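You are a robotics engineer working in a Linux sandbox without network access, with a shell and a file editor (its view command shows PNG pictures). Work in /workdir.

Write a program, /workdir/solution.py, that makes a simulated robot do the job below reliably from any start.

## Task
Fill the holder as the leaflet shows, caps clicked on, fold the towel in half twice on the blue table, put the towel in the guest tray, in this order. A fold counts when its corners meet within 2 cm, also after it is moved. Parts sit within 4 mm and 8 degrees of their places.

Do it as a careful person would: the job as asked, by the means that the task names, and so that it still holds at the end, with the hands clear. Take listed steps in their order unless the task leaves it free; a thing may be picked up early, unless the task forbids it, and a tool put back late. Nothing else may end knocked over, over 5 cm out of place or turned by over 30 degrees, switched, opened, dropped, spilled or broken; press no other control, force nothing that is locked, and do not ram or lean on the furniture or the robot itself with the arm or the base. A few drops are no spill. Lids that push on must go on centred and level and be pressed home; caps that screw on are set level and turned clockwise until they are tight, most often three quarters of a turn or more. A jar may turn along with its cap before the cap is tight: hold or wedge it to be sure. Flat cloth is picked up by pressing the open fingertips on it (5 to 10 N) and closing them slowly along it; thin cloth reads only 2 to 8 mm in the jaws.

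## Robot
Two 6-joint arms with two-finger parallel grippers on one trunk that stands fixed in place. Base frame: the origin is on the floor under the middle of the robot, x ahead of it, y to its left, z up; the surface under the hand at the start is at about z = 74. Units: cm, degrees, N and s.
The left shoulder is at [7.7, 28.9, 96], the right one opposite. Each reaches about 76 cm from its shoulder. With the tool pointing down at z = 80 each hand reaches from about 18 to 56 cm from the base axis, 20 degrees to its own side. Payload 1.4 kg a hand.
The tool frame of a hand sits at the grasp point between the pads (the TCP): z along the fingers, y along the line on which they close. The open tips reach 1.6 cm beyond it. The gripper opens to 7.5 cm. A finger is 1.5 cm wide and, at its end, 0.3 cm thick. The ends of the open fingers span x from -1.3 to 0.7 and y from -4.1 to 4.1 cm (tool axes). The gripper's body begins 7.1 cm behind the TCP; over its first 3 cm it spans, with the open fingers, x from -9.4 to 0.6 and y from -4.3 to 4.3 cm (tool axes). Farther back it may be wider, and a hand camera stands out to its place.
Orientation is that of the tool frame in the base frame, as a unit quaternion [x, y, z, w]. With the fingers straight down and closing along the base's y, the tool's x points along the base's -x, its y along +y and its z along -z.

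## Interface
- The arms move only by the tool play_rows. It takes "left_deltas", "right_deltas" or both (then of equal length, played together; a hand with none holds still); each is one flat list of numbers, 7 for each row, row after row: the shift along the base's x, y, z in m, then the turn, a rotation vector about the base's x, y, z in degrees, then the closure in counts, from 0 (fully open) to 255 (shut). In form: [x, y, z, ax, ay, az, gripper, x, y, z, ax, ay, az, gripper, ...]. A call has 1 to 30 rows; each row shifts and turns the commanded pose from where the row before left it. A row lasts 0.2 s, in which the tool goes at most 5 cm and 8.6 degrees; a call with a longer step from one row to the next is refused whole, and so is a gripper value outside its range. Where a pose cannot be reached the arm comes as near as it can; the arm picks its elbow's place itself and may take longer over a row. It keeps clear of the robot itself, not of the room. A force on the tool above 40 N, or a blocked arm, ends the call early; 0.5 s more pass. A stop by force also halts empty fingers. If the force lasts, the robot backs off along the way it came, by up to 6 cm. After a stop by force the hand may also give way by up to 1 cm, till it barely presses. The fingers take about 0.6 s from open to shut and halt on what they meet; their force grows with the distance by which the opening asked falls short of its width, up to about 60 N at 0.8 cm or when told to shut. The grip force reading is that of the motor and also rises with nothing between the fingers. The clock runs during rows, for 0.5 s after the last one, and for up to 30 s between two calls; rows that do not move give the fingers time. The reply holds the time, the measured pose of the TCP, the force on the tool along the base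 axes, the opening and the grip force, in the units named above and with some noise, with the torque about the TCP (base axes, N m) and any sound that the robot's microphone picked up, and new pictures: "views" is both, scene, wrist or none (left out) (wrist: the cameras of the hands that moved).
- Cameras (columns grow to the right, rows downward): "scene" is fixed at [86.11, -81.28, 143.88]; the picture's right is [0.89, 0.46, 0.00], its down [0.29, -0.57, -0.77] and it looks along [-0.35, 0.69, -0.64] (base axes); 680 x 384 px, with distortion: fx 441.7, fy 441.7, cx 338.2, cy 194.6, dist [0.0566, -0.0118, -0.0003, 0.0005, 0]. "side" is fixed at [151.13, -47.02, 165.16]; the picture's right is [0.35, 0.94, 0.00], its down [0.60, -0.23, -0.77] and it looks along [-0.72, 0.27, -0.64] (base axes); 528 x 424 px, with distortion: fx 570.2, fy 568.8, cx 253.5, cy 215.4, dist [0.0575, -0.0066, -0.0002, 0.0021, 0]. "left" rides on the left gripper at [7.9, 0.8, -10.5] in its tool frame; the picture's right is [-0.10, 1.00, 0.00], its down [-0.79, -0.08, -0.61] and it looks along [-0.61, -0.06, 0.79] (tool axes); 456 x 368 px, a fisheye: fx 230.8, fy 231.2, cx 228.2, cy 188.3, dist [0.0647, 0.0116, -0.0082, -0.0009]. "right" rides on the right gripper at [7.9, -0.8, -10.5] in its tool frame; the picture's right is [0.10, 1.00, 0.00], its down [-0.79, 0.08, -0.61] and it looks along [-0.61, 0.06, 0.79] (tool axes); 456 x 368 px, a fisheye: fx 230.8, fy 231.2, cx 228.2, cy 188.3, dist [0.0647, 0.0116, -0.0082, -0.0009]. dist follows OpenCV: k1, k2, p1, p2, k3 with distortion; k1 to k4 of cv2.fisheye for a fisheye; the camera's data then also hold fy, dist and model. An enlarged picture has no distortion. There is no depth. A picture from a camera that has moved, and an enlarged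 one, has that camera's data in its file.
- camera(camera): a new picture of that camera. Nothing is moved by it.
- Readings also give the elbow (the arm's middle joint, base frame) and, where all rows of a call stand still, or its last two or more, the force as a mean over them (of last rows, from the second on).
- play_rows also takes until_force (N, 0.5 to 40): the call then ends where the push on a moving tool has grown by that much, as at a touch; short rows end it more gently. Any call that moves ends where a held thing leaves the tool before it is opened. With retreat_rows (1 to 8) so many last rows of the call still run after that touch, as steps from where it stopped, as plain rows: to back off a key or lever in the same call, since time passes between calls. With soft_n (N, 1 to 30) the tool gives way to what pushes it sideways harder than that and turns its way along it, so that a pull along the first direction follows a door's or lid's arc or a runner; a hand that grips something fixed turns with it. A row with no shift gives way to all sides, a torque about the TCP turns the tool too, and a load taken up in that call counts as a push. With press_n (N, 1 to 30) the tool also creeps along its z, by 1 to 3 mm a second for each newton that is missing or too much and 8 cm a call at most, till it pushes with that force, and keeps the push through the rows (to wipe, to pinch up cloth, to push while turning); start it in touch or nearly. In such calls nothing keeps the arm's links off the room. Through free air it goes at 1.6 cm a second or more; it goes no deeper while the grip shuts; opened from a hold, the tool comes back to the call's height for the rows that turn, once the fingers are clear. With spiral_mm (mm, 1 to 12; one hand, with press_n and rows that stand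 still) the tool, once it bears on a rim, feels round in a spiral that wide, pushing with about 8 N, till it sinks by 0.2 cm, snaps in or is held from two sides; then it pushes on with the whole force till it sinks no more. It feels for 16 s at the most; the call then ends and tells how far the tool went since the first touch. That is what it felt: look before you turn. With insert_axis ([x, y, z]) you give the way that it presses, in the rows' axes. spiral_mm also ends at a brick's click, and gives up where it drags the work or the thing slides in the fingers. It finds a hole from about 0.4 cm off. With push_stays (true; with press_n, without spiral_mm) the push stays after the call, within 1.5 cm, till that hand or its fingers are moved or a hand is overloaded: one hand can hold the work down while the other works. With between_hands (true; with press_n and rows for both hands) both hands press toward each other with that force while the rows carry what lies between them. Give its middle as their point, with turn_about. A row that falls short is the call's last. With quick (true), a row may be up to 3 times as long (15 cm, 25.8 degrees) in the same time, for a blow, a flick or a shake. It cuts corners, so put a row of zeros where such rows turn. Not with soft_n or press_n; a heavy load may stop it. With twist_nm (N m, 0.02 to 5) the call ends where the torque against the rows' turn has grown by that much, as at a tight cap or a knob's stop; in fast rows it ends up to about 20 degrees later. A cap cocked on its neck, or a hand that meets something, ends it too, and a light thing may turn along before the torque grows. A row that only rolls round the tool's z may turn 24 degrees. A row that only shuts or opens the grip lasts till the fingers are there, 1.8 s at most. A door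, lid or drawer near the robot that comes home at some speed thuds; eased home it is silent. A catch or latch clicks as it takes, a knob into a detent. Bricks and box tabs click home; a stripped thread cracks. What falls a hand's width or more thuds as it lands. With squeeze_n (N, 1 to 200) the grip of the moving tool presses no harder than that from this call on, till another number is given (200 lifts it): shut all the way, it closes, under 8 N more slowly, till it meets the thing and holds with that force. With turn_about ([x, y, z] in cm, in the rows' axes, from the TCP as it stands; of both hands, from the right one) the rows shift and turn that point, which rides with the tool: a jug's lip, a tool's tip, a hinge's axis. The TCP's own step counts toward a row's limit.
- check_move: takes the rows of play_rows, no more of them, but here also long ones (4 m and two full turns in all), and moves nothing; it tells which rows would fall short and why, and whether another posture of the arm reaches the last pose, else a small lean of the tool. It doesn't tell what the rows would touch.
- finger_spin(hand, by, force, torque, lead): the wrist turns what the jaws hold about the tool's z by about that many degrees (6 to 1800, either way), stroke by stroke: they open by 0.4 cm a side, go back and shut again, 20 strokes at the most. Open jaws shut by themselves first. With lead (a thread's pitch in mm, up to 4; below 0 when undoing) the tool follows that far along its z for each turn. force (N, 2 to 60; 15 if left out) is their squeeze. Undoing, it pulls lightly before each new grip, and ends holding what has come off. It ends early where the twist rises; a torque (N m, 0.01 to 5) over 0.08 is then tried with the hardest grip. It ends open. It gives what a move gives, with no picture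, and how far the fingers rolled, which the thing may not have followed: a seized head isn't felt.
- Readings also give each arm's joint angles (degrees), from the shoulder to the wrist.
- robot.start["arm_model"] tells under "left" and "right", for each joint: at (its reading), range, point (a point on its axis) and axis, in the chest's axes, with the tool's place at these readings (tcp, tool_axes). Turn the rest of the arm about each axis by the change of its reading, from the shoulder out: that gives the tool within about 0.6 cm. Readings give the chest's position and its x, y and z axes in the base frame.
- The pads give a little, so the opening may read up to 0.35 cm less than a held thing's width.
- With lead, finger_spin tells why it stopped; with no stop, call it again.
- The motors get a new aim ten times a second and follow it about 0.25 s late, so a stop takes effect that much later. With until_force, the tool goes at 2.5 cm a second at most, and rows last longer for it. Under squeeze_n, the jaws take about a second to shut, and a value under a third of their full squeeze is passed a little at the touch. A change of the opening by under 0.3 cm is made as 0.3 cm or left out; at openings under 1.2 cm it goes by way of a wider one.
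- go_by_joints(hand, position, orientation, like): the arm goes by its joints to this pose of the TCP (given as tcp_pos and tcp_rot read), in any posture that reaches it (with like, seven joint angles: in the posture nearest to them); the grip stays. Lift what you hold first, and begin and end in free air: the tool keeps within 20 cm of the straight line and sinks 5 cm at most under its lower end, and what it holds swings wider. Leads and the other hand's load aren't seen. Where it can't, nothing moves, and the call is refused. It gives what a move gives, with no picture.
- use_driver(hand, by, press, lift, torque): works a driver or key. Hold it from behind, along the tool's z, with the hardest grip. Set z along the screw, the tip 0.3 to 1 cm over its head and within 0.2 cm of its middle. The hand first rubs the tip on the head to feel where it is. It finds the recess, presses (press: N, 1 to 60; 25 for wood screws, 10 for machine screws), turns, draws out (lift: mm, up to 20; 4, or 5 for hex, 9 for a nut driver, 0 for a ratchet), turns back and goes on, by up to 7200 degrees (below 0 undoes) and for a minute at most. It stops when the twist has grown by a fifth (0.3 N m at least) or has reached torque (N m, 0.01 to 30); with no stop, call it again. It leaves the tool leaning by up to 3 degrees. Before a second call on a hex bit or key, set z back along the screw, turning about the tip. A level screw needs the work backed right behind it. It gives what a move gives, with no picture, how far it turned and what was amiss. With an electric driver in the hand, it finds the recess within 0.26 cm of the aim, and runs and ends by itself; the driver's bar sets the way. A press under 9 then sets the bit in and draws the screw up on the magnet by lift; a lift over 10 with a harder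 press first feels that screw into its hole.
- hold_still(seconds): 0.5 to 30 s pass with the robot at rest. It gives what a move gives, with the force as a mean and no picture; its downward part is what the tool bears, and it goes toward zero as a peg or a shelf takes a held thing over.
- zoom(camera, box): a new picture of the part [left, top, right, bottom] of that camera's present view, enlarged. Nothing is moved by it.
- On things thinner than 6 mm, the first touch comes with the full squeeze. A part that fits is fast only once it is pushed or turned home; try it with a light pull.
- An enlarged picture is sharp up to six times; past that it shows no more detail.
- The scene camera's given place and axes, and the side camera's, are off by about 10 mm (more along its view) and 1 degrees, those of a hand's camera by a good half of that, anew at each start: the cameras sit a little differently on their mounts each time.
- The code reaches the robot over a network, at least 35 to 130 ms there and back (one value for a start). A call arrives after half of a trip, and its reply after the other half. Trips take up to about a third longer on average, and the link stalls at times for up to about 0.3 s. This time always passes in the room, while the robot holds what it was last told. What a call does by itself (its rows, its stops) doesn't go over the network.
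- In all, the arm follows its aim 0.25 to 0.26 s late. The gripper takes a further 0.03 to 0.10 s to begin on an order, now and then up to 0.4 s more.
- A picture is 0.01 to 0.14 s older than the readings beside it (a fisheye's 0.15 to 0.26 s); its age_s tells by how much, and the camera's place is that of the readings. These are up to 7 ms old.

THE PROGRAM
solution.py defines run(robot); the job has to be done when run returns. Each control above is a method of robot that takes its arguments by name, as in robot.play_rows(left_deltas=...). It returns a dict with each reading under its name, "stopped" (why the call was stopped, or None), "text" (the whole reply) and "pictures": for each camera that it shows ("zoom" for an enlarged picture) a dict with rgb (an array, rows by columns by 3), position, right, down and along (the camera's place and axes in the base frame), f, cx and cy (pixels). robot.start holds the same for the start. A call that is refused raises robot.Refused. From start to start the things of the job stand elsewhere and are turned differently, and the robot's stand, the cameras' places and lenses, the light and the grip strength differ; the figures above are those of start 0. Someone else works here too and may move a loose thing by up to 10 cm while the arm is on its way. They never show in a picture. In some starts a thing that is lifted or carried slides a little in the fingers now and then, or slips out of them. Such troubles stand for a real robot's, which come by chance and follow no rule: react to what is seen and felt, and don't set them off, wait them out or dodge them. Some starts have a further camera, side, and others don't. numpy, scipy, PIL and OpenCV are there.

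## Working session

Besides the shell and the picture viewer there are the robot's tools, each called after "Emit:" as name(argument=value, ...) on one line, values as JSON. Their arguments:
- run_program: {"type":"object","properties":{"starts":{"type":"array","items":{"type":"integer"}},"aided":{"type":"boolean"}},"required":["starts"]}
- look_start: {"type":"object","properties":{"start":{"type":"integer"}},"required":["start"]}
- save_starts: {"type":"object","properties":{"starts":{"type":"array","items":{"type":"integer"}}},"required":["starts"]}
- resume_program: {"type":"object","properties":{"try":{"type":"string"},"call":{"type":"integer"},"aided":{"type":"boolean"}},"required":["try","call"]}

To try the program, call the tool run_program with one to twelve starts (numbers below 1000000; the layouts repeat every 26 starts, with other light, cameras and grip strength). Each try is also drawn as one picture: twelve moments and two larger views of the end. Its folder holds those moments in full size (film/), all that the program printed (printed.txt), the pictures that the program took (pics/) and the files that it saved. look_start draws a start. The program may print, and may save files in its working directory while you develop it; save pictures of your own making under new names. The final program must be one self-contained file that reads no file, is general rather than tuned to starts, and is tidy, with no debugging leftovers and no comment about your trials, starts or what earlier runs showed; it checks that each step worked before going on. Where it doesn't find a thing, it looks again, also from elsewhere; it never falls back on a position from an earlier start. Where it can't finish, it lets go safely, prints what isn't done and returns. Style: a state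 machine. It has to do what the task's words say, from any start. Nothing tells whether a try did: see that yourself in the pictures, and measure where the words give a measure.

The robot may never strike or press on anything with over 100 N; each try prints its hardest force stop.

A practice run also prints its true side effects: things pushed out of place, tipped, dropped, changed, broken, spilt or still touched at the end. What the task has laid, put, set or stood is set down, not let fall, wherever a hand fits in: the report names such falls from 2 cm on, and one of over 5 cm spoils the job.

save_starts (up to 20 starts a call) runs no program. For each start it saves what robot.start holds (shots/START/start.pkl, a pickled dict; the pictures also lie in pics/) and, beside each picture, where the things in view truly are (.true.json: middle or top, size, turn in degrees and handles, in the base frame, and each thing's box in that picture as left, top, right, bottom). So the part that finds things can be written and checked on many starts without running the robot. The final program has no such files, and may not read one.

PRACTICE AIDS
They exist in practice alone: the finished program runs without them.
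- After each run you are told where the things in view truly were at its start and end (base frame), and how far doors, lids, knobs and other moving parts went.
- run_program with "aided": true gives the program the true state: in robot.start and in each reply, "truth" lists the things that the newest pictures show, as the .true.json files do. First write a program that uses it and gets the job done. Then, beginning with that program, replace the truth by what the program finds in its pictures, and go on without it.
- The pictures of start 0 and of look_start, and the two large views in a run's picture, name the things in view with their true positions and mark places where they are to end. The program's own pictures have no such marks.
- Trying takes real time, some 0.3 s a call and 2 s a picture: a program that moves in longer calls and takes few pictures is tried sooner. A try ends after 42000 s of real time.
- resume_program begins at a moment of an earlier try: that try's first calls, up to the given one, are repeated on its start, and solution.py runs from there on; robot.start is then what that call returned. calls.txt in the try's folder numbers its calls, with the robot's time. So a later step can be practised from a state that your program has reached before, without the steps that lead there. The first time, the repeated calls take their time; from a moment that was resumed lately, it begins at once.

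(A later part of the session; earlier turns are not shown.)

```bash
cd /workdir && cat src/g_towel.py && cat dev.py
```

```text
# ---------------------------------------------------------------------------------------------
# Seeing the towel
# ---------------------------------------------------------------------------------------------

LONG, SHORT = 39.5, 26.0
DIAGONAL = np.hypot(LONG, SHORT)
LAYER = 0.7
CELL = 0.25
# The least score of a corner that lies flat.
FLAT = 0.68
# How far from a corner the long edge is pinched.
INSET = 1.8
BANDS = np.array([0.15, 0.45, 0.9])


def disc(radius):
    return cv2.getStructuringElement(cv2.MORPH_ELLIPSE, (2 * round(radius / CELL) + 1,) * 2)


def corner_plan(side):
    """A square tip of cloth on the bare table, with a white stripe that runs beside its short edge."""
    def band(sign):
        return np.r_[grid(np.arange(1, 7.5), sign * BANDS), grid(-sign * BANDS, [-1, -2, -3, -4, -8.5, -9.5])]

    plan = [(np.array([[0.5, -0.5], [0.5, -1], [1, -0.5]]), {YELLOW: 0.1, TABLE: -0.1}),
            (band(-1), {YELLOW: 0.35, TABLE: -0.35}), (band(1), {YELLOW: -0.35, TABLE: 0.35}),
            (grid([0.9, 1.8, 2.7, 3.6], -np.linspace(4.4, 7.9, 8)), {WHITE: 0.6, OTHER: 0.6, TABLE: -0.3})]
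    return [(points * (1, side), worth) for points, worth in plan]


class Corner:
    """A corner that lies flat. Its x runs along the short edge; side is 1 if the cloth lies right of that."""

    def __init__(self, pose, side, score=0.0):
        self.pose, self.side, self.score = pose, side, score
        self.point, self.heading = place(pose), azimuth(pose[..., :3, 0])

    @classmethod
    def pair(cls, middle, length=LONG):
        """The left and the right end of an edge."""
        return [cls(middle @ shift([0, side * length / 2, 0]), side) for side in (1, -1)]

    def points_to(self, point):
        """By how many degrees its long edge misses a point."""
        return abs(wrap(azimuth(point - self.point) - self.heading + 90 * self.side))

    def long_hem(self, facing):
        """Axes like a corner's for a pinch across the long edge, by a hand that faces left (1) or right (-1)."""
        return Corner(self.pose @ shift([0, -self.side * INSET, 0]) @ turn(2, 90 * facing), facing)

    def frames(self, stroke):
        """Frames for the fingertips from rows of: way along the short edge, way outward, height and lean."""
        return self.pose[..., None, :, :] @ shift(stroke[:, :3] * (1, self.side, 1)) @ turn(0, -self.side * stroke[:, 3])

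    def fitted(self, views, layers=1, reach=2.5, swing=12):
        z, template = TABLE_Z + LAYER * (layers - 0.5), corner_plan(self.side)
        plan, _ = match_plan(views, z, template, self.point, reach, self.heading + np.arange(-swing, swing + 1, 4), 0.3)
        plan, score = match_plan(views, z, template, plan, 0.5, plan[2] + np.arange(-4, 5), 0.1)
        return Corner(flat_pose(*plan), self.side, score)


def edge_between(left, right):
    """The middle of the edge between two corners, with x square to it."""
    return flat_pose(*(left.point + right.point)[:2] / 2, azimuth(left.point - right.point) - 90)


class Tip:
    """A place where the towel's outline juts out: perhaps one of its corners."""

    def __init__(self, footprint, point, fill):
        self.point, self.fill = at_height(point, TABLE_Z), fill
        self.outward = azimuth(point - footprint.points[norm(footprint.points - point) < 5].mean(0))
        guesses = [Corner(flat_pose(*point[:2], self.outward - 135 * side), side) for side in (1, -1)]
        self.corner = max((guess.fitted(footprint.views, 1, 1.5, 20) for guess in guesses), key=lambda corner: corner.score)
        self.striped = footprint.stripe(self.corner, 6.0)

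    @property
    def flat(self):
        return self.corner.score > FLAT and self.striped > 0.6 and self.fill > 0.25

    @property
    def likeness(self):
        """How much it looks like a corner, from 0 to 1."""
        return 1.0 if self.flat else np.clip((0.4 - self.fill) * 4, 0, 0.6) + 0.2 * max(self.striped, 0)


class Footprint:
    """The towel from above, as the part of a plane that all pictures show covered by it."""

    def __init__(self, views, around, z):
        axis = np.arange(-45, 45, CELL)
        self.views, self.cells = views, grid(axis + around[0], axis + around[1], [z]).reshape(len(axis), len(axis), 3)
        labels = np.array([view.label_at(self.cells) for view in views])
        sights, bare = (labels < DARK).sum(0), np.isin(labels, (TABLE, BROWN)).any(0)
        yellow = ((labels == YELLOW).sum(0) > 0.4 * sights) & ~bare
        yellow = cv2.morphologyEx(yellow.astype(np.uint8), cv2.MORPH_OPEN, disc(0.25))
        cloth = cv2.morphologyEx(yellow, cv2.MORPH_CLOSE, disc(2.0)) & ~bare
        count, parts, stats, _ = cv2.connectedComponentsWithStats(cloth)
        self.mask = ndimage.binary_fill_holes(parts == (1 + stats[1:, 4].argmax() if count > 1 else -1))
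        self.white = np.isin(labels, (WHITE, OTHER)).sum(0) > 0.4 * sights
        self.points = self.cells[self.mask]
        self.area = len(self.points) * CELL ** 2
        self.hidden = self.cells[(cv2.dilate(self.mask.astype(np.uint8), disc(1.5)) > 0) & (sights == 0)]

    @property
    def middle(self):
        return at_height(self.points.mean(0), TABLE_Z)

    def tips(self):
        fills = cv2.filter2D(self.mask.astype(np.float32), -1, disc(4) / disc(4).sum())
        outline = max(cv2.findContours(self.mask.astype(np.uint8), cv2.RETR_EXTERNAL, cv2.CHAIN_APPROX_NONE)[0], key=len)
        columns, rows = outline[:, 0].T
        fills = ndimage.gaussian_filter1d(fills[rows, columns], 1.5, mode='wrap')
        jutting = (fills == ndimage.minimum_filter1d(fills, 25, mode='wrap')) & (fills < 0.42)
        return [Tip(self, point, fill) for point, fill in zip(self.cells[rows, columns][jutting], fills[jutting])]

    def box(self, heading):
        """The tightest rectangle round it: the middle of its near side, its depth and its length."""
        frames = turn(2, heading + np.arange(-44, 45, 0.5))
        local = carry(inverse(frames), self.points[::3] * (1, 1, 0))
        low, high = local.min(1), local.max(1)
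        best = (high - low)[:, :2].prod(1).argmin()
        near = frames[best] @ shift([low[best, 0], (low[best, 1] + high[best, 1]) / 2, TABLE_Z])
        return near, *(high - low)[best, :2]

    def still_there(self, view):
        core = self.cells[cv2.erode(self.mask.astype(np.uint8), disc(1.0)) > 0]
        labels = view.label_at(core)
        return np.sum(labels == TABLE) < 0.05 * np.sum(labels < DARK) + 100

    def stripe(self, corner, distance):
        """How plainly a white stripe meets a corner's long edge at about this distance from it."""
        aside = np.arange(-4, 4.1, 0.4)
        lines = carry(corner.pose, grid(np.arange(-0.5, 9, CELL), -corner.side * (distance + aside), [0]))
        index = tuple(np.round((lines - self.cells[0, 0])[:, :2] / CELL).astype(int).clip(0, len(self.cells) - 1).T)
        cloth, white = (layer[index].reshape(-1, len(aside)) for layer in (self.mask, self.white))
        inward = np.cumsum(cloth, 0) * CELL
        whiteness = (cloth & white & (inward > 0.5) & (inward <= 4.5)).sum(0) * CELL / 4
        return whiteness[abs(aside) < 1.7].max() - np.median(whiteness)

    def promise(self, *tips):
        """How well the towel is likely to hang from two tips: best from the ends of a long edge that lies on top."""
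        span = norm(tips[0].point - tips[1].point)
        value = (min(span, 44) - 38) / 10 + (tips[0].likeness + tips[1].likeness) / 2
        for tip, other in (tips, tips[::-1]):
            if tip.flat and tip.corner.points_to(other.point) < 18 and span < LONG + 1.5:
                side = tip.corner.side
                edge = Corner(flat_pose(*tip.point[:2], azimuth(other.point - tip.point) + 90 * side), side)
                return value + (1.5 * other.likeness if self.stripe(edge, LONG / 2 - 0.5) > 0.6 else -0.6)
        return value


def survey_towel(arms, around, layers):
    """Looks down on the towel from two places, and again wherever its outline is hidden."""
    aside = arms[0].scene.table[:3, 0] * (9 if layers < 4 else 3)
    in_tray = arms[0].scene.within_tray(around) > 3
    views, targets = fixed_views(arms[0].link, arms[0].scene) if in_tray else [], [around - aside, around + aside]
    for _ in range(3):
        for target in targets:
            views += look_with_either(arms, target, 0.0, 2.0)
        footprint = Footprint(views or fixed_views(arms[0].link, arms[0].scene), around, around[2] + LAYER * layers / 2)
        if footprint.area < 100:
            around, views = spot_towel(arms), []
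            targets = [around - aside, around + aside]
        elif len(footprint.hidden) * CELL ** 2 > 12:
            targets = footprint.hidden[np.argsort(footprint.hidden @ aside)[[0, -1]]]
        else:
            break
    if footprint.area < 100:
        raise Trouble('the towel is not to be seen')
    return footprint


def fixed_views(link, scene):
    return [scene.view(camera, link.call('camera', camera=camera)['pictures'][camera])
            for camera in ('side', 'scene') if camera in scene.blues]


def look_at_tray(arms):
    scene = arms[0].scene
    views = look_with_either(arms, place(scene.tray), 0.0, 2.0) + fixed_views(arms[0].link, scene)
    if not scene.find_tray(views, place(scene.tray), 14):
        raise Trouble('the tray is not to be seen')


def spot_towel(arms):
    """Where the fixed cameras show the towel."""
    link, scene = arms[0].link, arms[0].scene
    footprint = Footprint(fixed_views(link, scene), carry(scene.holder, [0, -15, 0]), TABLE_Z + 1)
    if footprint.area < 20:
        raise Trouble('the towel is not to be seen')
    return footprint.middle


# ---- development instrumentation only ----
import pickle as _pk, time as _tm, sys as _sys, os as _os, traceback as _tb, types as _ty, glob as _gl
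np.set_printoptions(precision=2,suppress=True,linewidth=200,legacy='1.25')
_LOG=open('log.txt','w'); _T0=_tm.time(); _TR={'all':[],'n0':0}; _CALLS=[]
def L(*a):
    print(*a,file=_LOG); _LOG.flush()
def ncall(): return _TR['n0']+len(_CALLS)
_call=Link.call
def _logged(self,control,**k):
    r=_call(self,control,**k); _CALLS.append((control,k,{a:({c:{x:y for x,y in d.items() if x!='rgb'} for c,d in b.items()} if a=='pictures' else b) for a,b in r.items()}))
    if r.get('truth'): _TR['all']=r['truth']
    n=ncall(); fn=[f.name for f in _tb.extract_stack()[-9:-1] if f.name not in('play','run','_logged','_logged2','<module>','g','<genexpr>','<listcomp>','work','w_')][-3:]
    if control=='play_rows':
        o={a:b for a,b in k.items() if 'deltas' not in a}; hs=[h for h in HANDS if h+'_deltas' in k]
        extra=[l[:90] for l in r['text'].split('\n') if any(w in l for w in('heard','short'))]
        L(n,'t%.0f'%r['time_s'],'>'.join(fn),len(k[hs[0]+'_deltas'])//7,o or '',*['%s %s F%s gap %s/%s'%(h[0],np.array(r[h+'_tcp_pos']),np.array(r[h+'_wrist_force']),r[h+'_finger_gap'],r[h+'_finger_force']) for h in hs],(r['stopped'] or '')[:75],*extra)
    else: L(n,control,*k.values(),'>'.join(fn))
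    for c,p in (r.get('pictures') or {}).items():
        if p.get('rgb') is not None:
            _os.makedirs('my',exist_ok=True); cv2.imwrite('my/%03d_%s.png'%(n,c),p['rgb'][...,::-1])
    return r
Link.call=_logged
def truth(name): return [t for t in _TR['all'] if name in t['name']]
def near(p,d=3.5): return [(t['name'][-12:],t['centre'],t['tilt']) for t in _TR['all'] if 'centre' in t and norm(np.array(t['centre'])-p)<d and 'tilt' in t]
def after(owner,name,note):
    f=getattr(owner,name) if owner else globals()[name]
    def w_(*a,**k):
        r=f(*a,**k); L('     ',name,*note(r,*a)); return r
    if owner: setattr(owner,name,w_)
    else: globals()[name]=w_
after(Arm,'approach',lambda r,arm,goal,*a:(difference(goal,arm.pose),))
after(None,'check_load',lambda q,arm:(place(arm.grasp),'foot',place(arm.pose@arm.grasp),near(place(arm.pose))))
def _snap(job,state):
    _sys.modules[__name__]=m=_ty.ModuleType(__name__); m.__dict__.update(globals())
    rb,job.link.robot=job.link.robot,None; pics=job.link.readings.pop('pictures',None)
    _os.makedirs('snap',exist_ok=True)
    for h,l in job.scene.calibration.lights.items():
        if len(l)>=12: l[:]=[None]*12
    try: _pk.dump((job,state,ncall()),open('snap/%03d.pkl'%ncall(),'wb'))
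    except Exception as e: L('snap failed',repr(e))
    job.link.robot=rb
    if pics is not None: job.link.readings['pictures']=pics
class _Un(_pk.Unpickler):
    def find_class(self,m,n): return globals()[n] if n in globals() and 'numpy' not in m and m!='builtins' else super().find_class(m,n)
def resumed(robot):
    p=[l for l in open('/workdir/resume.txt').read().split() if l.split('/')[0].split('_')[1]==_os.getcwd().split('/')[-1].split('_')[1]][-1]
    p,_,at=p.partition(':'); job,state,n=_Un(open('/workdir/runs/'+p,'rb')).load(); _TR['n0']=int(at or n)
    job.link.robot=robot; job.link.readings.update(robot.start); _TR['all']=robot.start.get('truth') or []
    fresh=Job(robot); job.troubles=0
    for old,new in ((job,fresh),(job.scene,fresh.scene),(job.left,fresh.left),(job.right,fresh.right)):
        for k,v in vars(new).items(): old.__dict__.setdefault(k,v)
    for a in job.arms if at else (): a.command,a.closure,a.lag,a.drift=a.read_pose,255*(1-min(a.gap,7.5)/7.5),np.zeros(6),np.eye(4)
    return job,state
def _note(job,name,r):
    w=getattr(job,'way',None)
    if name.startswith('choose') and r=='pick': L('   way',NAMES[w.thing.kind],w.arm.hand,'slant',w.slant,w.pick,w.put,'cost %.1f'%w.cost,'final',w.final,'at',job.scene.foot(w.thing),'to',w.target)
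    if name in('survey','search'): L('   things',[(t.kind,job.scene.foot(t)[:2].round(1).tolist(),round(t.support,1)) for t in job.scene.things])
def _wrap(name):
    f=getattr(Job,name)
    def g(self):
        if _tm.time()-_T0>_CAP and name in('spread_out','search'): raise RuntimeError('time cap')
        L('==',name,'call',ncall(),'real %.0f'%(_tm.time()-_T0)); _snap(self,name)
        try: r=f(self)
        except Trouble as e: L('   TROUBLE',e); raise
        _note(self,name,r); return r
    setattr(Job,name,g)
for _n in getattr(Job,'STATES',('survey','choose_bottle','choose_cap','pick','put')): _wrap(_n)
def main(robot):
    job,state=resumed(robot) if robot.start.get('time_s',1)>0 else (Job(robot),'survey')
    job.work(state)
def run(robot):
    _pk.dump(dict(robot.start),open('start.pkl','wb'))
    try: main(robot)
    except Exception: L(_tb.format_exc()); print(_tb.format_exc().splitlines()[-1])
    finally: _pk.dump(_CALLS,open('calls.pkl','wb'))
for _k,_v in dict(votes=0,checks=0).items(): setattr(Thing,_k,_v)
# towel logging
def TC(): return np.array(_TR.get('towel',{'own_corners':np.zeros((4,3))})['own_corners'])
_logged0=Link.call
def _logged2(self,control,**k):
    r=_logged0(self,control,**k)
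    if truth('towel'): _TR['towel']=truth('towel')[0]
    return r
Link.call=_logged2
def tell(tag):
    c=TC(); D=lambda i,j:round(norm((c[i]-c[j])[:2]),1); L('  ##',tag,c.tolist(),'open',_TR.get('towel',{}).get('lies_open'),'d03,12',D(0,3),D(1,2),'01,23',D(0,1),D(2,3),'02,13',D(0,2),D(1,3))
def which(p):
    d=norm((TC()-p)[:,:2]); return 'c%d:%.1f'%(d.argmin(),d.min())
def local(corner,d=5): 
    c=carry(inverse(corner.pose),TC())*(1,corner.side,1); return {i:x.round(1).tolist() for i,x in enumerate(c) if norm(x[:2])<d}
def draw_towel(job):
    f=job.towel; c=f.middle; k=.16; ax=np.arange(-28,28,k); P=grid(ax+c[0],ax+c[1],[f.cells[0,0,2]]).reshape(len(ax),len(ax),3)[::-1,::-1]
    W=np.array([(v.label_at(P)<DARK)*norm(P-v.eye)**-12*1e20+1e-9 for v in f.views]); I=np.array([v.sample(v.image,v.project(P)) for v in f.views])
    im=((I*W[...,None]).sum(0)/W.sum(0)[...,None]).astype(np.uint8).copy(); px=lambda p:(int((28-p[1]+c[1])/k),int((28-p[0]+c[0])/k))
    for p in f.cells[f.mask&~ndimage.binary_erosion(f.mask)][::2]: cv2.circle(im,px(p),0,(0,255,0))
    for j,p in enumerate(TC()): cv2.circle(im,px(p),3,(255,0,0),-1); cv2.putText(im,str(j),px(p+[.6,-.6,0]),0,.5,(255,0,0),1)
    for t in job.tips if not job.folds else (): cv2.line(im,px(t.corner.point),px(carry(t.corner.pose,[0,-4*t.corner.side,0])),(0,255,255),2) if t.flat else cv2.line(im,px(t.point),px(t.point+4*t.likeness*level(t.outward)),(255,255,255),2)
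    cv2.putText(im,'%s:%d %s'%(_os.getcwd().split('start')[-1],ncall(),job.unfoldings[-1:]),(3,340),0,.55,(255,255,0),2); cv2.imwrite('t%03d.png'%ncall(),im[...,::-1])
_note0=_note
def _note(job,name,r):
    _note0(job,name,r)
    if name=='view_towel':
        f=job.towel; tell('view area %.0f views %d -> %s'%(f.area,len(f.views),r)); draw_towel(job)
        if job.open_side is not None and (job.folds or job.refolds>_TR.get('rf',0)): _TR['rf']=job.refolds; L('  ## box',np.round(f.box(job.open_side)[1:],1),'tray',round(job.scene.within_tray(f.points).min(),1))
        if not job.folds: L('  ## tips',[(which(t.point),round(t.corner.score,2),round(float(t.fill),2),round(t.striped,1)) for t in job.tips])
after(None,'pinch',lambda r,c,*a:('##',c.arm.hand,'layers',c.grip.layers,'cost %.1f'%c.cost,which(nip_of(c.arm)),'gap',c.arm.gap))
after(None,'stretch',lambda r,arms:('##',round(r,1),'z',TC()[:,2]))
after(None,'look_at_corner',lambda r,arm,g,c,p:('##',arm.hand,'score %.2f'%r.score,'moved',difference(c.pose,r.pose)[[0,1,5]].round(1),local(r)))
after(None,'nip_hem',lambda r,arm,g,h,*a:('##',arm.hand,'gap',arm.gap,'nip',(carry(inverse(h.pose),nip_of(arm))*(1,h.side,1)).round(1),'tilt',round(np.degrees(np.arcsin(arm.pose[:3,2]@h.pose[:3,0]))),'side',h.side,local(h,8)))
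0 and after(None,'grip_edge',lambda r,arm,g,*a:('##',arm.hand,'gap',arm.gap,'nip',(carry(inverse(r.pose),nip_of(arm))*(1,r.side,1)).round(1),'tilt',round(np.degrees(np.arcsin(arm.pose[:3,2]@r.pose[:3,0]))),local(r,8)))
after(None,'release',lambda r,arms,*a:(tell('released') or '',))
_fitted=Corner.fitted
def _fit2(self,views,layers=1,reach=2.5,swing=12):
    r=_fitted(self,views,layers,reach,swing)
    if 'fold_lengthwise' in [f.name for f in _tb.extract_stack()[-3:]]: L('      lower ## score %.2f'%r.score,'moved',difference(self.pose,r.pose)[[0,1,5]].round(1),local(r))
    return r
Corner.fitted=_fit2
_sweep=sweep
def stage(): return next((f.name for f in _tb.extract_stack()[::-1] if f.name in('fold_lengthwise','fold_across','stow')),None)
def film(arm,c,half):
    for cam in [x for x in ('side','scene') if x in arm.scene.blues and _os.path.exists('/workdir/FILM')]:
        v=_TR[cam]=_TR.get(cam) or View(arm.link.call('camera',camera=cam)['pictures'][cam])
        px=v.project(c); s=half*v.scale(c); box=np.clip(np.r_[px-s,px+s],0,np.r_[v.size,v.size])
        if min(box[2:]-box[:2])>20: cv2.imwrite('o%04d_%s_%s.png'%(ncall(),stage()[-4:],cam[:2]),arm.link.call('zoom',camera=cam,box=[int(b) for b in box])['pictures']['zoom']['rgb'][...,::-1])
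def sweep(paths,speed=3.0,held=True):
    arm=next(iter(paths)); st=stage()
    if st and nip_of(arm)[2]<TABLE_Z+3 and held: film(arm,nip_of(arm),11)
    _sweep(paths,speed,held)
    if st:
        c=np.mean([nip_of(a) for a in paths],0); h=c[2]-TABLE_Z; film(arm,c-h/2*UP,26 if len(paths)>1 else 11+h/3)
def _slim(v): return {k:(x.astype(np.uint8) if k=='image' else x) for k,x in vars(v).items()}
View.__getstate__=_slim
# fold diagnostics
_release=release
def release(arms,opening=3.0,ways_out=None):
    fr=_sys._getframe(1); name,V=fr.f_code.co_name,fr.f_locals
    refs={'fold_lengthwise':lambda:V['seen'],'fold_across':lambda:[V['end']]}.get(name,lambda:[])()
    for arm,c in zip(arms,refs): L('      laid ##',arm.hand,'nip',(carry(inverse(c.pose),nip_of(arm))*(1,c.side,1)).round(1),'lean',round(np.degrees(np.arcsin(-c.side*arm.pose[:3,2]@c.pose[:3,1]))),local(c))
    _release(arms,opening,ways_out)
    for arm,c in zip(arms,refs):
        v=arm.look(); L('      after ##',local(c)); _sys.modules[__name__].__dict__.update(globals()); _pk.dump((name,c,v,TC()),open('snap/look%03d.pkl'%ncall(),'wb'))
_START=int(_os.getcwd().split('start')[-1]) if 'start' in _os.getcwd() else 0
_CAP=2400
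```

```bash
cd /workdir && cat src/e_arm.py
```

```text
# ---------------------------------------------------------------------------------------------
# Arms: shapes, routes and moves in true (calibrated) poses
# ---------------------------------------------------------------------------------------------

FULL_OPENING = 7.5
CEILING = TABLE_Z + 8.8
ROW_UNITS = np.array([100, 100, 100, 1, 1, 1])
# Degrees by which each joint's command must turn to take up the play that friction leaves.
PLAY = np.array([0.35, 0.7, 0.7, 0.7, 0.6, 0.6])


def hand_balls(opening, side):
    """Balls (x, y, z, radius in tool axes) that fill the fingers, the gripper's body and the camera."""
    balls = [(8.6, 0.75 * side, -12, 1.6)] + [(x, 0, -12.2, 0.8) for x in (0, 2, 4, 6)]
    balls += [(-4.4, 0, z, 3.0) for z in (-11, -14, -17)]
    balls += [(x, y, -7.9, 1.4) for x in (-8.4, -5.8, -3.2, -0.7) for y in (-2.8, 0, 2.8)]
    for z, back in ((1.3, -0.5), (0.4, -1.4), (-0.7, -2.3), (-2, -3.2), (-3.6, -4.6), (-5.4, -8.6)):
        radius = max(0.3, 0.17 + 0.13 * (1.6 - z))
        for x in np.linspace(0.65 - radius, back + radius, int((0.65 - back) / 1.6) + 2):
            balls += [(x, sign * (opening / 2 + radius), z, radius) for sign in (-1, 1)]
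    return np.array(balls, float)


def closure_for(opening):
    return 255 * (1 - opening / FULL_OPENING)


def eased(count):
    """Shares of a way for so many rows, gentle at both ends."""
    share = np.arange(count + 1) / count
    return share + 0.6 * share * (1 - share) * (2 * share - 1)


class Link:
    """The connection to the robot, with its newest readings."""

    def __init__(self, robot):
        self.robot = robot
        self.readings = dict(robot.start)
        self.snaps = 0

    def call(self, control, **arguments):
        try:
            reply = getattr(self.robot, control)(**arguments)
        except self.robot.Refused as refusal:
            raise Trouble(f'{control} was refused: {refusal}') from refusal
        self.readings.update(reply)
        self.snaps += 'snap' in str(reply.get('heard'))
        return reply

    def play(self, rows, **options):
        """Plays rows for one arm or both; gives the reply of the last call."""
        count = max(len(part) for part in rows.values())
        for start in range(0, count, 30):
            deltas = {f'{arm.hand}_deltas': [float(value) for value in np.ravel(part[start:start + 30])]
                      for arm, part in rows.items()}
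            reply = self.call('play_rows', **deltas, **options)
            for arm, part in rows.items():
                arm.follow(np.array(part[start:start + 30], float), reply['stopped'] or '', 'press_n' in options)
            if reply['stopped']:
                break
        return reply


class Arm:
    def __init__(self, hand, link, scene):
        self.hand, self.link, self.scene = hand, link, scene
        self.calibration = scene.calibration
        self.linkage = self.calibration.linkages[hand]
        self.closure = 0.0
        self.drift = np.eye(4)
        self.command, self.lag, self.sense = self.read_pose, np.zeros(6), np.ones(6)
        self.load = self.grasp = self.other = None

    def reading(self, name):
        return self.link.readings[f'{self.hand}_{name}']

    @property
    def angles(self):
        return self.linkage.angles(self.reading('joint angles'))

    @property
    def gap(self):
        return self.reading('finger_gap')

    @property
    def read_pose(self):
        pose = shift(self.reading('tcp_pos'))
        pose[:3, :3] = Rotation.from_quat(self.reading('tcp_rot')).as_matrix()
        return pose

    @property
    def pose(self):
        """Where the tool truly is."""
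        error = self.calibration.true_links(self.hand, self.angles)[6] @ inverse(self.linkage.tool(self.angles))
        return self.drift @ error @ self.read_pose

    def follow(self, rows, stopped, pressed):
        """Keeps track of the commanded pose and closure through rows that have been played."""
        way = [self.command]
        for row in rows:
            way += [stepped(way[-1], row[:6] * ROW_UNITS * share) for share in (0.25, 0.5, 0.75, 1)]
        self.command, self.closure = way[-1], rows[-1, 6]
        if "row's line" in stopped:
            self.command = min(way, key=lambda pose: norm(place(pose) - place(self.read_pose)))
        elif stopped or pressed:
            self.command = self.read_pose

    def catch_up(self):
        """In free air the tool rests near its command; where it does not, the command was misjudged."""
        step = difference(self.command, self.read_pose)
        astray = norm(step[:3]) > 0.9 or norm(step[3:]) > 3
        if astray:
            self.command = self.read_pose
        return astray

    def heading_to(self, point):
        return azimuth(point - self.linkage.base)

    def reach(self, poses):
        """Joint readings for true poses, and the slack that they leave."""
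        return self.calibration.angles_for(self.hand, inverse(self.drift) @ poses)

    def balls(self, angles, opening, loaded=True, as_read=False):
        """Centres and radii of balls that fill the forearm, the hand and its load."""
        links = self.linkage.links(angles) if as_read else self.drift @ self.calibration.true_links(self.hand, angles)
        parts = [(2, np.array([[x, 0, 5, 3.8] for x in (0, 8, 16, 24)], float)),
                 (3, np.array([[0, 0, 0, 4], [5, 0, -7.4, 3.2]])), (6, hand_balls(opening, self.linkage.side))]
        if loaded and self.load is not None:
            heights = (0.85,) if self.load.kind == CAP else (1.2, 3.5, 5.8)
            parts.append((6, np.c_[carry(self.grasp, np.outer(heights, UP)), np.full(len(heights), 1.7)]))
        centres = np.concatenate([carry(links[..., link, :, :], balls[:, :3]) for link, balls in parts], -2)
        return centres, np.concatenate([balls[:, 3] for _, balls in parts])

    def body_room(self, angles, opening, guard=0.9):
        """Clearance from the robot's body, truly and as the robot's own guard reckons it."""
        centres, radii = self.balls(angles, opening)
        guarded = body_gap(self.balls(angles, opening, as_read=True)[0]) - guard
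        return (np.minimum(body_gap(centres), guarded) - radii).min(-1)

    def room(self, angles):
        """Clearance in transit: above all loose things, and away from the leaflet and the robot."""
        centres, radii = self.balls(angles, self.gap)
        theirs, their_radii = self.other.balls(self.other.angles, self.other.gap)
        theirs, their_radii = theirs[their_radii > 1.3], their_radii[their_radii > 1.3]
        gap = np.minimum(centres[..., 2] - CEILING, self.scene.gap(centres, self.scene.things) - 1)
        gap = np.minimum(gap, (norm(centres[..., None, :] - theirs) - their_radii).min(-1) - 2)
        return np.minimum((gap - radii).min(-1), self.body_room(angles, self.gap))

    def route(self, goal):
        """Joint waypoints from here to the goal angles that keep clear of everything."""
        start, shares = self.angles, np.linspace(0, 1, 13)[:, None]
        needed = min(0.8, *(self.room(np.array([start, goal])) - 0.4))
        if self.room(start + (goal - start) * shares).min() >= needed:
            return [start, goal]
        middle = self.calibration.true_links(self.hand, (start + goal) / 2)[6]
        heading, vias = self.heading_to(place(middle)), []
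        for out, up, tilt in grid([0, -8, 8, -16, 16], [0, 4, 8, 14, 20], [0, 15, 35]):
            via, slack = self.reach(stepped(middle, np.r_[level(heading) * out + UP * up, level(heading - 90) * tilt]))
            if slack > 1:
                vias.append(via)
        for via in sorted(vias, key=lambda via: norm(via - start) + norm(via - goal)):
            if self.room(np.r_[start + (via - start) * shares, via + (goal - via) * shares]).min() >= needed:
                return [start, via, goal]
        raise Trouble(f'the {self.hand} arm has no free route')

    def rows(self, read_poses, opening=None):
        """Rows that lead through these poses (as read); the fingers go to the opening on the way."""
        steps = difference(read_poses[:-1], read_poses[1:]) / ROW_UNITS
        closure = self.closure if opening is None else closure_for(opening)
        return np.c_[steps, np.full(len(steps), closure)]

    @staticmethod
    def row_count(read_poses, speed):
        """How many rows a finely sampled way needs at this speed (cm a row)."""
        steps = difference(read_poses[:-1], read_poses[1:])
        longest = np.maximum(norm(steps[:, :3]) / min(speed, 4.6), norm(steps[:, 3:]) / 8).max()
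        return int(np.ceil(1.32 * longest * len(steps) + 1e-6))

    def play(self, rows, **options):
        """Plays rows; a stop that was not asked for is trouble."""
        reply = self.link.play({self: rows}, **options)
        stopped = reply['stopped'] or ''
        if stopped and ('left the tool' in stopped or 'until_force' not in options):
            raise Trouble(f'the {self.hand} arm stopped: {stopped}')
        return reply

    def travel(self, goal, opening=None):
        """Goes through free air to a pose above the loose things."""
        self.drift = np.eye(4)
        angles, slack = self.reach(goal)
        if slack < -1:
            raise Trouble(f'the {self.hand} arm cannot reach that pose')
        self.lag = np.zeros(6)
        self.catch_up()
        self.pass_through(np.array(self.route(angles)), opening)
        if self.catch_up():
            self.line(goal)

    def pass_through(self, waypoints, opening):
        way = np.r_[0, np.cumsum(norm(np.diff(waypoints, axis=0)) + 1e-6)]
        ahead = difference(self.linkage.tool(waypoints[0]), self.command)

        def poses(shares):
            angles = np.stack([np.interp(shares * way[-1], way, joint) for joint in waypoints.T], -1)
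            return np.array([stepped(pose, ahead * (1 - share)) for pose, share in zip(self.linkage.tool(angles), shares)])

        self.play(self.rows(poses(eased(self.row_count(poses(np.linspace(0, 1, 41)), 4.6))), opening))

    def aim_for(self, goal):
        """The joint angles to command for a true pose, given the lag that friction was seen to leave."""
        angles, slack = self.reach(goal)
        if np.min(slack) < -4:
            raise Trouble(f'the {self.hand} arm cannot reach that pose')
        return angles + self.lag

    def leg(self, start, end, speed):
        return between(start, end, eased(self.row_count(np.array([start, end]), speed)))[1:]

    def line_rows(self, goal, speed=2.5, opening=None):
        poses = self.leg(self.command, self.linkage.tool(self.aim_for(goal)), speed)
        return self.rows(np.concatenate([[self.command], poses]), opening)

    def line(self, goal, speed=2.5, opening=None, **options):
        return self.play(self.line_rows(goal, speed, opening), **options)

    def pass_by(self, goals):
        """Goes through true poses that lie close together, one to a row."""
        return self.play(self.rows(np.concatenate([[self.command], self.linkage.tool(self.aim_for(np.array(goals)))])))

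    def approach(self, goal, speed=2.0):
        """Comes down to a pose with each joint turning its usual way at the end, so that its lag repeats."""
        now, angles = self.linkage.solve(self.command)[0], self.aim_for(goal)
        if not self.lag.any():
            self.sense = np.sign(angles - self.aim_for(raised(goal, 1.0)))
            self.sense[[0, 4, 5]] = 1, -1, 1
        via, end = self.linkage.tool(np.array([angles - self.sense * np.maximum(self.sense * (angles - now), PLAY), angles]))
        self.play(self.rows(np.concatenate([[self.command], self.leg(self.command, via, 2), [via], self.leg(via, end, speed)])))
        if norm(self.miss(goal)) > 1.6:
            raise Trouble(f'something holds the {self.hand} arm back')
        self.lag = angles - self.reach(self.pose)[0]

    def miss(self, goal):
        return place(self.pose) - place(goal)

    def push(self, start, point, forces):
        """From the command `start`, at which it just touches, the tool bears down on a point with these forces."""
        angles = self.linkage.solve(start)[0]
        strain = self.linkage.strain(angles, carry(start @ inverse(self.pose), point), -UP)
        count = self.row_count(self.linkage.tool(angles + np.outer(np.linspace(*forces, 5), strain)), 1.2)
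        poses = self.linkage.tool(angles + np.outer(np.linspace(*forces, count + 1), strain))
        return self.play(self.rows(np.concatenate([[self.command], poses[1:]])))

    def grip(self, opening, rows=1, **options):
        closures = np.linspace(self.closure, closure_for(opening), rows + 1)[1:]
        return self.play(np.c_[np.zeros((rows, 6)), closures], **options)

    def lifted(self, pose, opening, loaded=True):
        """The pose straight above this one at which hand and load are over the loose things."""
        balls = hand_balls(opening, self.linkage.side)
        lowest = (carry(pose, balls[:, :3])[..., 2] - balls[:, 3]).min(-1)
        if loaded and self.load is not None:
            lowest = np.minimum(lowest, place(pose @ self.grasp)[..., 2] - 0.5)
        return raised(pose, np.maximum(CEILING + 1.0 - lowest, 0))

    def rise(self, speed=2.5):
        """Straight up out of the work, as far as needed and as far as the arm can."""
        pose = self.pose
        way = between(pose, self.lifted(pose, self.gap), np.linspace(0, 1, 11))
        way = way[:max(1, np.argmin(np.r_[self.reach(way)[1] > -2, False]))]
        if norm(place(way[-1]) - place(pose)) > 0.5:
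            self.line(way[-1], speed)

    def park(self):
        side = self.linkage.side
        home = tool_pose([20, 50 * side, 100], 55 * side, 15)
        if norm(place(self.pose) - place(home)) > 4:
            self.rise()
            self.travel(home)

    def look(self):
        """Takes a picture with the hand's camera and lets the scene take it in."""
        picture = self.link.call('camera', camera=self.hand)['pictures'][self.hand]
        return self.take_in(picture)

    def take_in(self, picture):
        calibration = self.calibration
        view = self.scene.view(self.hand, picture, self.angles)
        self.drift = np.eye(4)
        if self.gap > FULL_OPENING - 0.05:
            calibration.add_fingertips(view, self.read_pose)
        covers = [] if self.load is None else hulls_of(view, shape_of(self.load.kind), self.pose @ self.grasp)
        view.seen = self.scene.observe(view, covers)
        calibration.aim(view)
        drift = twist(calibration.values[calibration.blocks[self.hand][calibration.DRIFT]])
        self.drift = view.pose @ drift @ inverse(view.pose)
        return view
```

```bash
cd /workdir && cat src/f_holder.py
```

```text
# ---------------------------------------------------------------------------------------------
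# Looking round, and carrying bottles and caps
# ---------------------------------------------------------------------------------------------

# The fingers' slant against a thing's own axis, and their tilt in the room that the table allows.
SLANTS = (-135, -90, -46, -40, -32, -22, -12, 0, 10, 20, 30, 38, 45, 50, 52.5, 54.5, 60, 65, 90, 135)
TILT_RANGE = (-46, 65)
SWIVELS = np.arange(-105, 106, 15)
CAMERA_ON_TOOL = np.array([7.9, 0, -10.5])
FREE_SIGHT = np.array([-0.26, 0, 0.965])
CAP_SEAT = 6.2
# Where the load is first set on a rim, along and across the hand's heading: a soft wrist slides it ahead.
STARTS = ((-0.22, 0, 0), (-0.22, 0.3, 0), (-0.22, -0.3, 0))


def in_sight(poses, target):
    """Whether the hand's camera sees the target past the robot's body."""
    return body_gap(np.linspace(place(poses @ shift(CAMERA_ON_TOOL)), target, 16, axis=-2)).min(-1) > 0.5


def viewpoints(arm, target, distances=(22, 28, 35)):
    """Free poses, with their joint angles, from which the hand's camera sees the target past the fingers."""
    swivel, tilt, roll, distance = grid([-70, -35, 0, 35, 70], [-30, -15, 0, 20, 40], [-45, 0, 45], distances).T
    poses = tool_pose(target, arm.heading_to(target) + swivel, tilt, roll)
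    poses = poses @ shift(-CAMERA_ON_TOOL - np.outer(distance, FREE_SIGHT))
    angles, slack = arm.reach(poses)
    poses, angles = poses[slack > 4], angles[slack > 4]
    free = (arm.room(angles) > 1.5) & in_sight(poses, target)
    return poses[free], angles[free]


def look_at(arm, target, distances=(22, 28, 35), novelty=1.0, steep=0.0):
    """Looks at a point from a posture that is near at hand yet unlike the earlier ones."""
    poses, angles = viewpoints(arm, target, distances)
    earlier = np.array([shot[1] for shot in arm.calibration.shots[arm.hand]])
    news = norm((angles[:, None] - earlier) * (1.5, 1.5, 1.5, 1, 1, 0.6)).min(1)
    slant = np.degrees(np.arccos(unit(place(poses @ shift(CAMERA_ON_TOOL)) - target)[:, 2]))
    for index in np.argsort(0.3 * norm(angles - arm.angles) - novelty * np.minimum(news, 70) + steep * slant)[:3]:
        try:
            arm.route(angles[index])
        except Trouble:
            continue
        arm.travel(poses[index], FULL_OPENING if arm.load is None else None)
        return arm.look()
    return None


def look_with_either(arms, target, novelty, steep=0.0):
    """A picture of a point by the hand that is better placed for it, or none."""
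    for arm in sorted(arms, key=lambda arm: abs(norm(target[:2] - arm.linkage.base[:2]) - 25)):
        if len(viewpoints(arm, target)[0]) or norm(place(arm.other.pose) - target) < 35:
            arm.other.park()
            arm.rise()
            view = look_at(arm, target, (28, 34, 40) if steep else (22, 28, 35), novelty, steep)
            if view:
                return [view]
    return []


def grasp_on(kind, slant):
    """The tool's pose in a thing's axes: a bottle is held by its far end, a cap with the very tips."""
    flip = 180.0 * (abs(slant) > 90)
    slant = wrap(slant - flip)
    sine, cosine = np.sin(np.radians(slant)), np.cos(np.radians(slant))
    if kind == CAP:
        height, back = 0.4 + 0.65 * abs(sine) + 1.6 * cosine, 0.9 * sine
    else:
        height, back = np.where(abs(slant) > 47, 4.9, 4.3), 0.55 * sine
    middle = middle_of(kind)
    return shift(middle) @ turn(1, flip) @ tool_pose(np.stack([-back, 0 * back, height], -1) - middle, 0, slant)


def stances(arm, foot, attitude, heading=None):
    """Headings and attitudes under which a thing can be gripped; a thing yet to be laid points away."""
    around = arm.heading_to(foot) + SWIVELS
    if attitude != 90:
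        return grid(np.r_[around, 0, 90 * arm.linkage.side], [attitude])
    if heading is None:
        return np.r_[grid(around[abs(SWIVELS) < 80], [90]), grid(around[abs(SWIVELS) > 100], [-90])]
    return np.array([[heading, 90], [heading + 180, -90]])


def grasp_options(arms, kind, foot, margin, skip, attitude=0, heading=None):
    """For each hand and slant, the cheapest stance in which the hand can come down on a thing here."""
    options = {}
    for arm in arms:
        choices = np.array([(slant, *stance) for slant in SLANTS for stance in stances(arm, foot, attitude, heading)
                            if TILT_RANGE[0] <= wrap(slant - stance[1]) <= TILT_RANGE[1]])
        slant, headings, attitudes = choices.T
        poses = resting(kind, foot, headings, attitudes) @ grasp_on(kind, slant)
        rise = CEILING + 1.5 - foot[2] if foot[2] < CEILING - 3 else 4.5
        angles, slack = arm.reach(raised(poses, np.linspace(0, 1, 5)[:, None] * rise))
        slack = np.minimum(slack[:3].min(0), slack.min(0) + 1.2)
        usable = np.flatnonzero(slack > 0.6)
        if not len(usable):
            continue
        opening = width_of(kind) + margin
        centres, radii = arm.balls(angles[:, usable], opening, loaded=False)
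        things = np.minimum(arm.scene.gap(centres, skip), centres[..., 2] - TABLE_Z + 0.2 + 9 * (radii < 1.3)) - radii
        things = things.min((0, 2))
        body, least = (arm.body_room(angles[:, usable], opening, guard).min(0) for guard in (0.9, 0.2))
        towel = (arm.scene.heap_gap(centres[0]) - radii).min(-1)
        costs = (1.5 / np.clip(things, 0.1, 2.5) + 0.5 / np.clip(body, 0.1, 2) + 12 * np.clip(0.1 - body, 0, 1)
                 + 0.8 * np.clip(1 - towel, 0, 4)
                 + 6 / np.clip(slack[usable], 1, 12) + abs(wrap(slant - attitudes)[usable] - 5) / 25
                 + abs(wrap(headings[usable] - arm.heading_to(foot))) / 90
                 + 6 * ~in_sight(raised(poses[usable], 2.0), foot + UP))
        for index in np.argsort(-costs):
            if things[index] > 0.3 and least[index] > 0.1:
                options[arm, slant[usable[index]]] = (costs[index], choices[usable[index], 1:])
    return options


class Carry:
    """One way to take a thing from where it rests to a target: hand, slant and both stances."""

    def __init__(self, thing, key, pick, target, put, final):
        self.thing, (self.arm, self.slant), self.target, self.final = thing, key, target, final
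        self.cost, self.pick, self.put = pick[0] + put[0], pick[1], put[1]
        self.setbacks, self.snaps = 0, self.arm.link.snaps

    @property
    def snapped(self):
        return self.thing.kind == CAP and self.final and self.arm.link.snaps > self.snaps


def pick_options(arms, thing):
    scene = arms[0].scene
    return grasp_options(arms, thing.kind, scene.foot(thing), 2.4, [thing], thing.attitude, scene.heading(thing))


def cheapest_carry(thing, picks, target, puts, final=False):
    carries = [Carry(thing, key, picks[key], target, puts[key], final) for key in picks if key in puts]
    return min(carries, key=lambda way: way.cost, default=None)


def relay(arms, thing, picks, puts=None, attitude=0):
    """A carry to a free place on the table; with `puts`, one from which another grasp reaches the goal."""
    scene = arms[0].scene
    spots = grid(np.arange(24, 66, 3), np.arange(-30, 60, 3), [TABLE_Z])
    room = np.minimum(scene.gap(spots + UP, [thing]), scene.heap_gap(spots + UP)) - 2.5 * (attitude == 90)
    free = (room > 3.5) & (scene.inset(spots) > 5)
    awkward = -2 * np.minimum(room, 7)
    for options in (picks, puts) if puts else (picks,):
        usual = [abs(norm(spots[:, :2] - arm.linkage.base[:2]) - (26 if attitude else 42 + 0.3 * slant))
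                 for arm, slant in options if attitude or abs(slant) < 90]
        awkward = awkward + np.maximum(np.min(usual or [0], 0), 2 if attitude else 6)
    best, tried = None, []
    for target in spots[free][np.argsort(awkward[free])]:
        if all(norm(target - other) > 4 for other in tried):
            tried.append(target)
            there = grasp_options(arms, thing.kind, target, 2.4, [thing], attitude)
            way = cheapest_carry(thing, picks, target, there)
            onward = cheapest_carry(thing, there, None, puts) if puts else way
            if way and onward and (best is None or way.cost + onward.cost < best.cost):
                way.cost += onward.cost
                best = way
        if len(tried) >= (8 if best else 30):
            break
    return best


def plan_carry(arms, thing, target, bottle):
    """The best next carry of a thing toward its target: straight there, or by way of the table."""
    picks, puts = pick_options(arms, thing), grasp_options(arms, thing.kind, target, 1.0, [thing, bottle])
    if not picks or not puts:
        return None
    way = cheapest_carry(thing, picks, target, puts, True)
    if way is None or way.cost > 14:
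        other = relay(arms, thing, picks, puts)
        way = other if way is None or (other and other.cost < way.cost - 2) else way
    if way is None and thing.attitude:
        way = relay(arms, thing, picks) or relay(arms, thing, picks, puts, 90) or relay(arms, thing, picks, None, 90)
    return way


def pick_up(way):
    """Comes down on a thing, looking on the way, grips it and lifts it."""
    arm, thing, scene = way.arm, way.thing, way.arm.scene
    opening, planned = width_of(thing.kind) + 2.4, scene.foot(thing)
    lay, attitude = scene.heading(thing), thing.attitude
    nominal = grasp_on(thing.kind, way.slant)

    def grasp():
        turned = wrap(scene.heading(thing) - lay) * (attitude == 90)
        moved = norm(scene.foot(thing) - planned) > 1.5 or abs(turned) > 20 or thing.attitude != attitude
        if moved or thing not in scene.things:
            raise Trouble(f'the {NAMES[thing.kind]} is not as it was seen before')
        return resting(thing.kind, scene.foot(thing), way.pick[0] + turned, way.pick[1]) @ nominal

    arm.other.park()
    views = [] if in_sight(raised(grasp(), 2.0), planned + UP) else [look_at(arm, planned, novelty=0)]
    arm.travel(arm.lifted(grasp(), opening), opening)
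    views.append(arm.look())
    arm.approach(raised(grasp(), 3.5 if attitude == 90 else 2.0))
    views.append(arm.look())
    if not any(view and scene.shows(view, thing) for view in views):
        scene.lose(thing, planned)
    arm.approach(grasp(), 1.0)
    arm.look()
    if norm(arm.miss(grasp())) > 0.25:
        arm.line(grasp())
    arm.grip(0, squeeze_n=45 if thing.kind == CAP else 30)
    if abs(arm.gap - width_of(thing.kind) + 0.15) > 0.5:
        gap = arm.gap
        arm.grip(opening)
        scene.lose(thing, planned)
        raise Trouble(f'the fingers closed to {gap} cm on the {NAMES[thing.kind]}')
    error = difference(np.eye(4), inverse(arm.pose) @ grasp())
    arm.load, arm.grasp = thing, twist(error * (1, 0, 1, 0, 1, 0)) @ inverse(nominal)
    scene.things.remove(thing)
    arm.rise()
    check_load(arm)


def check_load(arm):
    """Looks whether the held thing is still there and whether it has slid down between the fingers."""
    kind, view = arm.load.kind, arm.look()
    if arm.gap < width_of(kind) - 0.9:
        raise Trouble(f'the {NAMES[kind]} has left the fingers')
    held = arm.pose @ arm.grasp
    freedom = np.c_[[-UP, 0.02 * arm.pose[:3, 1]], np.zeros((2, 3))]
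    fits = [fit_outline(view, shape_of(kind), raised(held, -slide), freedom, 0.5) for slide in (0, 0.6, 1.2)]
    pose, quality, spread = max(fits, key=lambda fit: np.linalg.eigvalsh(fit[2])[0])
    slide = held[2, 3] - pose[2, 3]
    plain_to_see = unit(view.eye - place(held))[2] < 0.9 and quality > 0.25 and np.linalg.eigvalsh(spread)[0] > 3
    if plain_to_see and 0.25 < abs(slide) < 1.5:
        arm.grasp = inverse(arm.pose) @ raised(held, -slide)


def let_go(arm, margin=1.0):
    arm.grip(width_of(arm.load.kind) + margin)
    arm.load = None


def load_foot(arm):
    return place(arm.pose @ arm.grasp)


def bring(way, target):
    """Carries the load over a target, which may change with each look. Gives the pose at an offset from it."""
    arm, planned = way.arm, target()

    def over(offset):
        if norm(target() - planned) > 2:
            raise Trouble('the holder has been moved')
        return resting(arm.load.kind, target() + offset, *way.put) @ inverse(arm.grasp)

    arm.travel(arm.lifted(over(3.5 * UP), arm.gap))
    check_load(arm)
    return over


def set_down(way):
    arm, kind = way.arm, way.thing.kind
    over = bring(way, lambda: way.target)
    arm.approach(over(1.5 * UP))
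    arm.line(over(-0.3 * UP), 0.5)
    middle = carry(arm.pose @ arm.grasp, middle_of(kind))
    thing = arm.scene.add(kind, middle, 1.3, 1.0, *way.put)
    thing.failures, thing.votes = way.thing.failures, 1
    let_go(arm, 2.4)
    arm.rise()
    arm.look()


def feel_round(way, pose_at, rim):
    """Bears lightly on the rim and feels round in a growing spiral. Tells whether the load has sunk in."""
    arm, heights = way.arm, []
    arm.line(pose_at(0 * UP), 0.4)
    for stroke in range(7):
        heights.append(load_foot(arm)[2] - rim)
        if way.snapped or heights[-1] < np.clip(max(heights) - 0.45, -0.65 + 0.1 * (stroke > 0), -0.38):
            return True
        turns = stroke + np.arange(1, 7) / 6
        spiral = level(180 - 270 * turns) * (1, 1.5, 0) * (0.3 + 0.12 * turns[:, None])
        if stroke < 6:
            arm.pass_by([pose_at(offset) for offset in carry(turn(2, way.put[0]), spiral)])
    return False


def fit_in(way, target, depth):
    """Lowers the load into (or over) an opening of this depth. Gives the pose in which it would be home."""
    arm, over = way.arm, bring(way, target)
    for start in carry(turn(2, way.put[0]), STARTS) + depth * UP:
        arm.approach(over(start + 1.5 * UP))
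        arm.look()
        arm.approach(over(start + 0.6 * UP), 0.7)
        sunk = feel_round(way, lambda offset: over(start + offset - 1.1 * UP), target()[2] + depth)
        arm.scene.renew_holder(sigma=0.15)
        if sunk:
            arm.line(over((depth - 1) * UP), 0.5)
            return over(0 * UP)
        arm.line(arm.lifted(over(start + 3 * UP), arm.gap))
        check_load(arm)
    raise Trouble(f'the {NAMES[arm.load.kind]} does not go into its place')


def seat_bottle(way):
    arm, scene, kind = way.arm, way.arm.scene, way.thing.kind
    arm.line(raised(fit_in(way, lambda: scene.hole(kind), HOLDER_TOP - SEAT_Z), -0.1), 0.5)
    scene.add(kind, scene.hole(kind), 2.0, 0.15).seated = True
    let_go(arm)
    arm.rise()
    arm.look()


def press_cap(way, bottle):
    """Sets the cap over the neck and bears down on it, harder and harder, till it snaps."""
    arm, scene = way.arm, way.arm.scene
    fit_in(way, lambda: scene.foot(bottle) + CAP_SEAT * UP, 1.0)
    touching, foot, force = arm.read_pose, load_foot(arm), 0
    while force < 34 and not way.snapped and norm(load_foot(arm) - foot) < 0.5 + 0.065 * force:
        harder = force + (10 if force == 0 else 5)
        arm.push(touching, foot, (force, harder))
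        force = harder
    if force:
        arm.push(touching, foot, (force, 0))
    scene.renew_holder()
    if not way.snapped:
        raise Trouble(f'the cap does not snap onto the {NAMES[bottle.kind]}')
    bottle.capped = True
    let_go(arm)
    arm.rise()
    arm.look()
```

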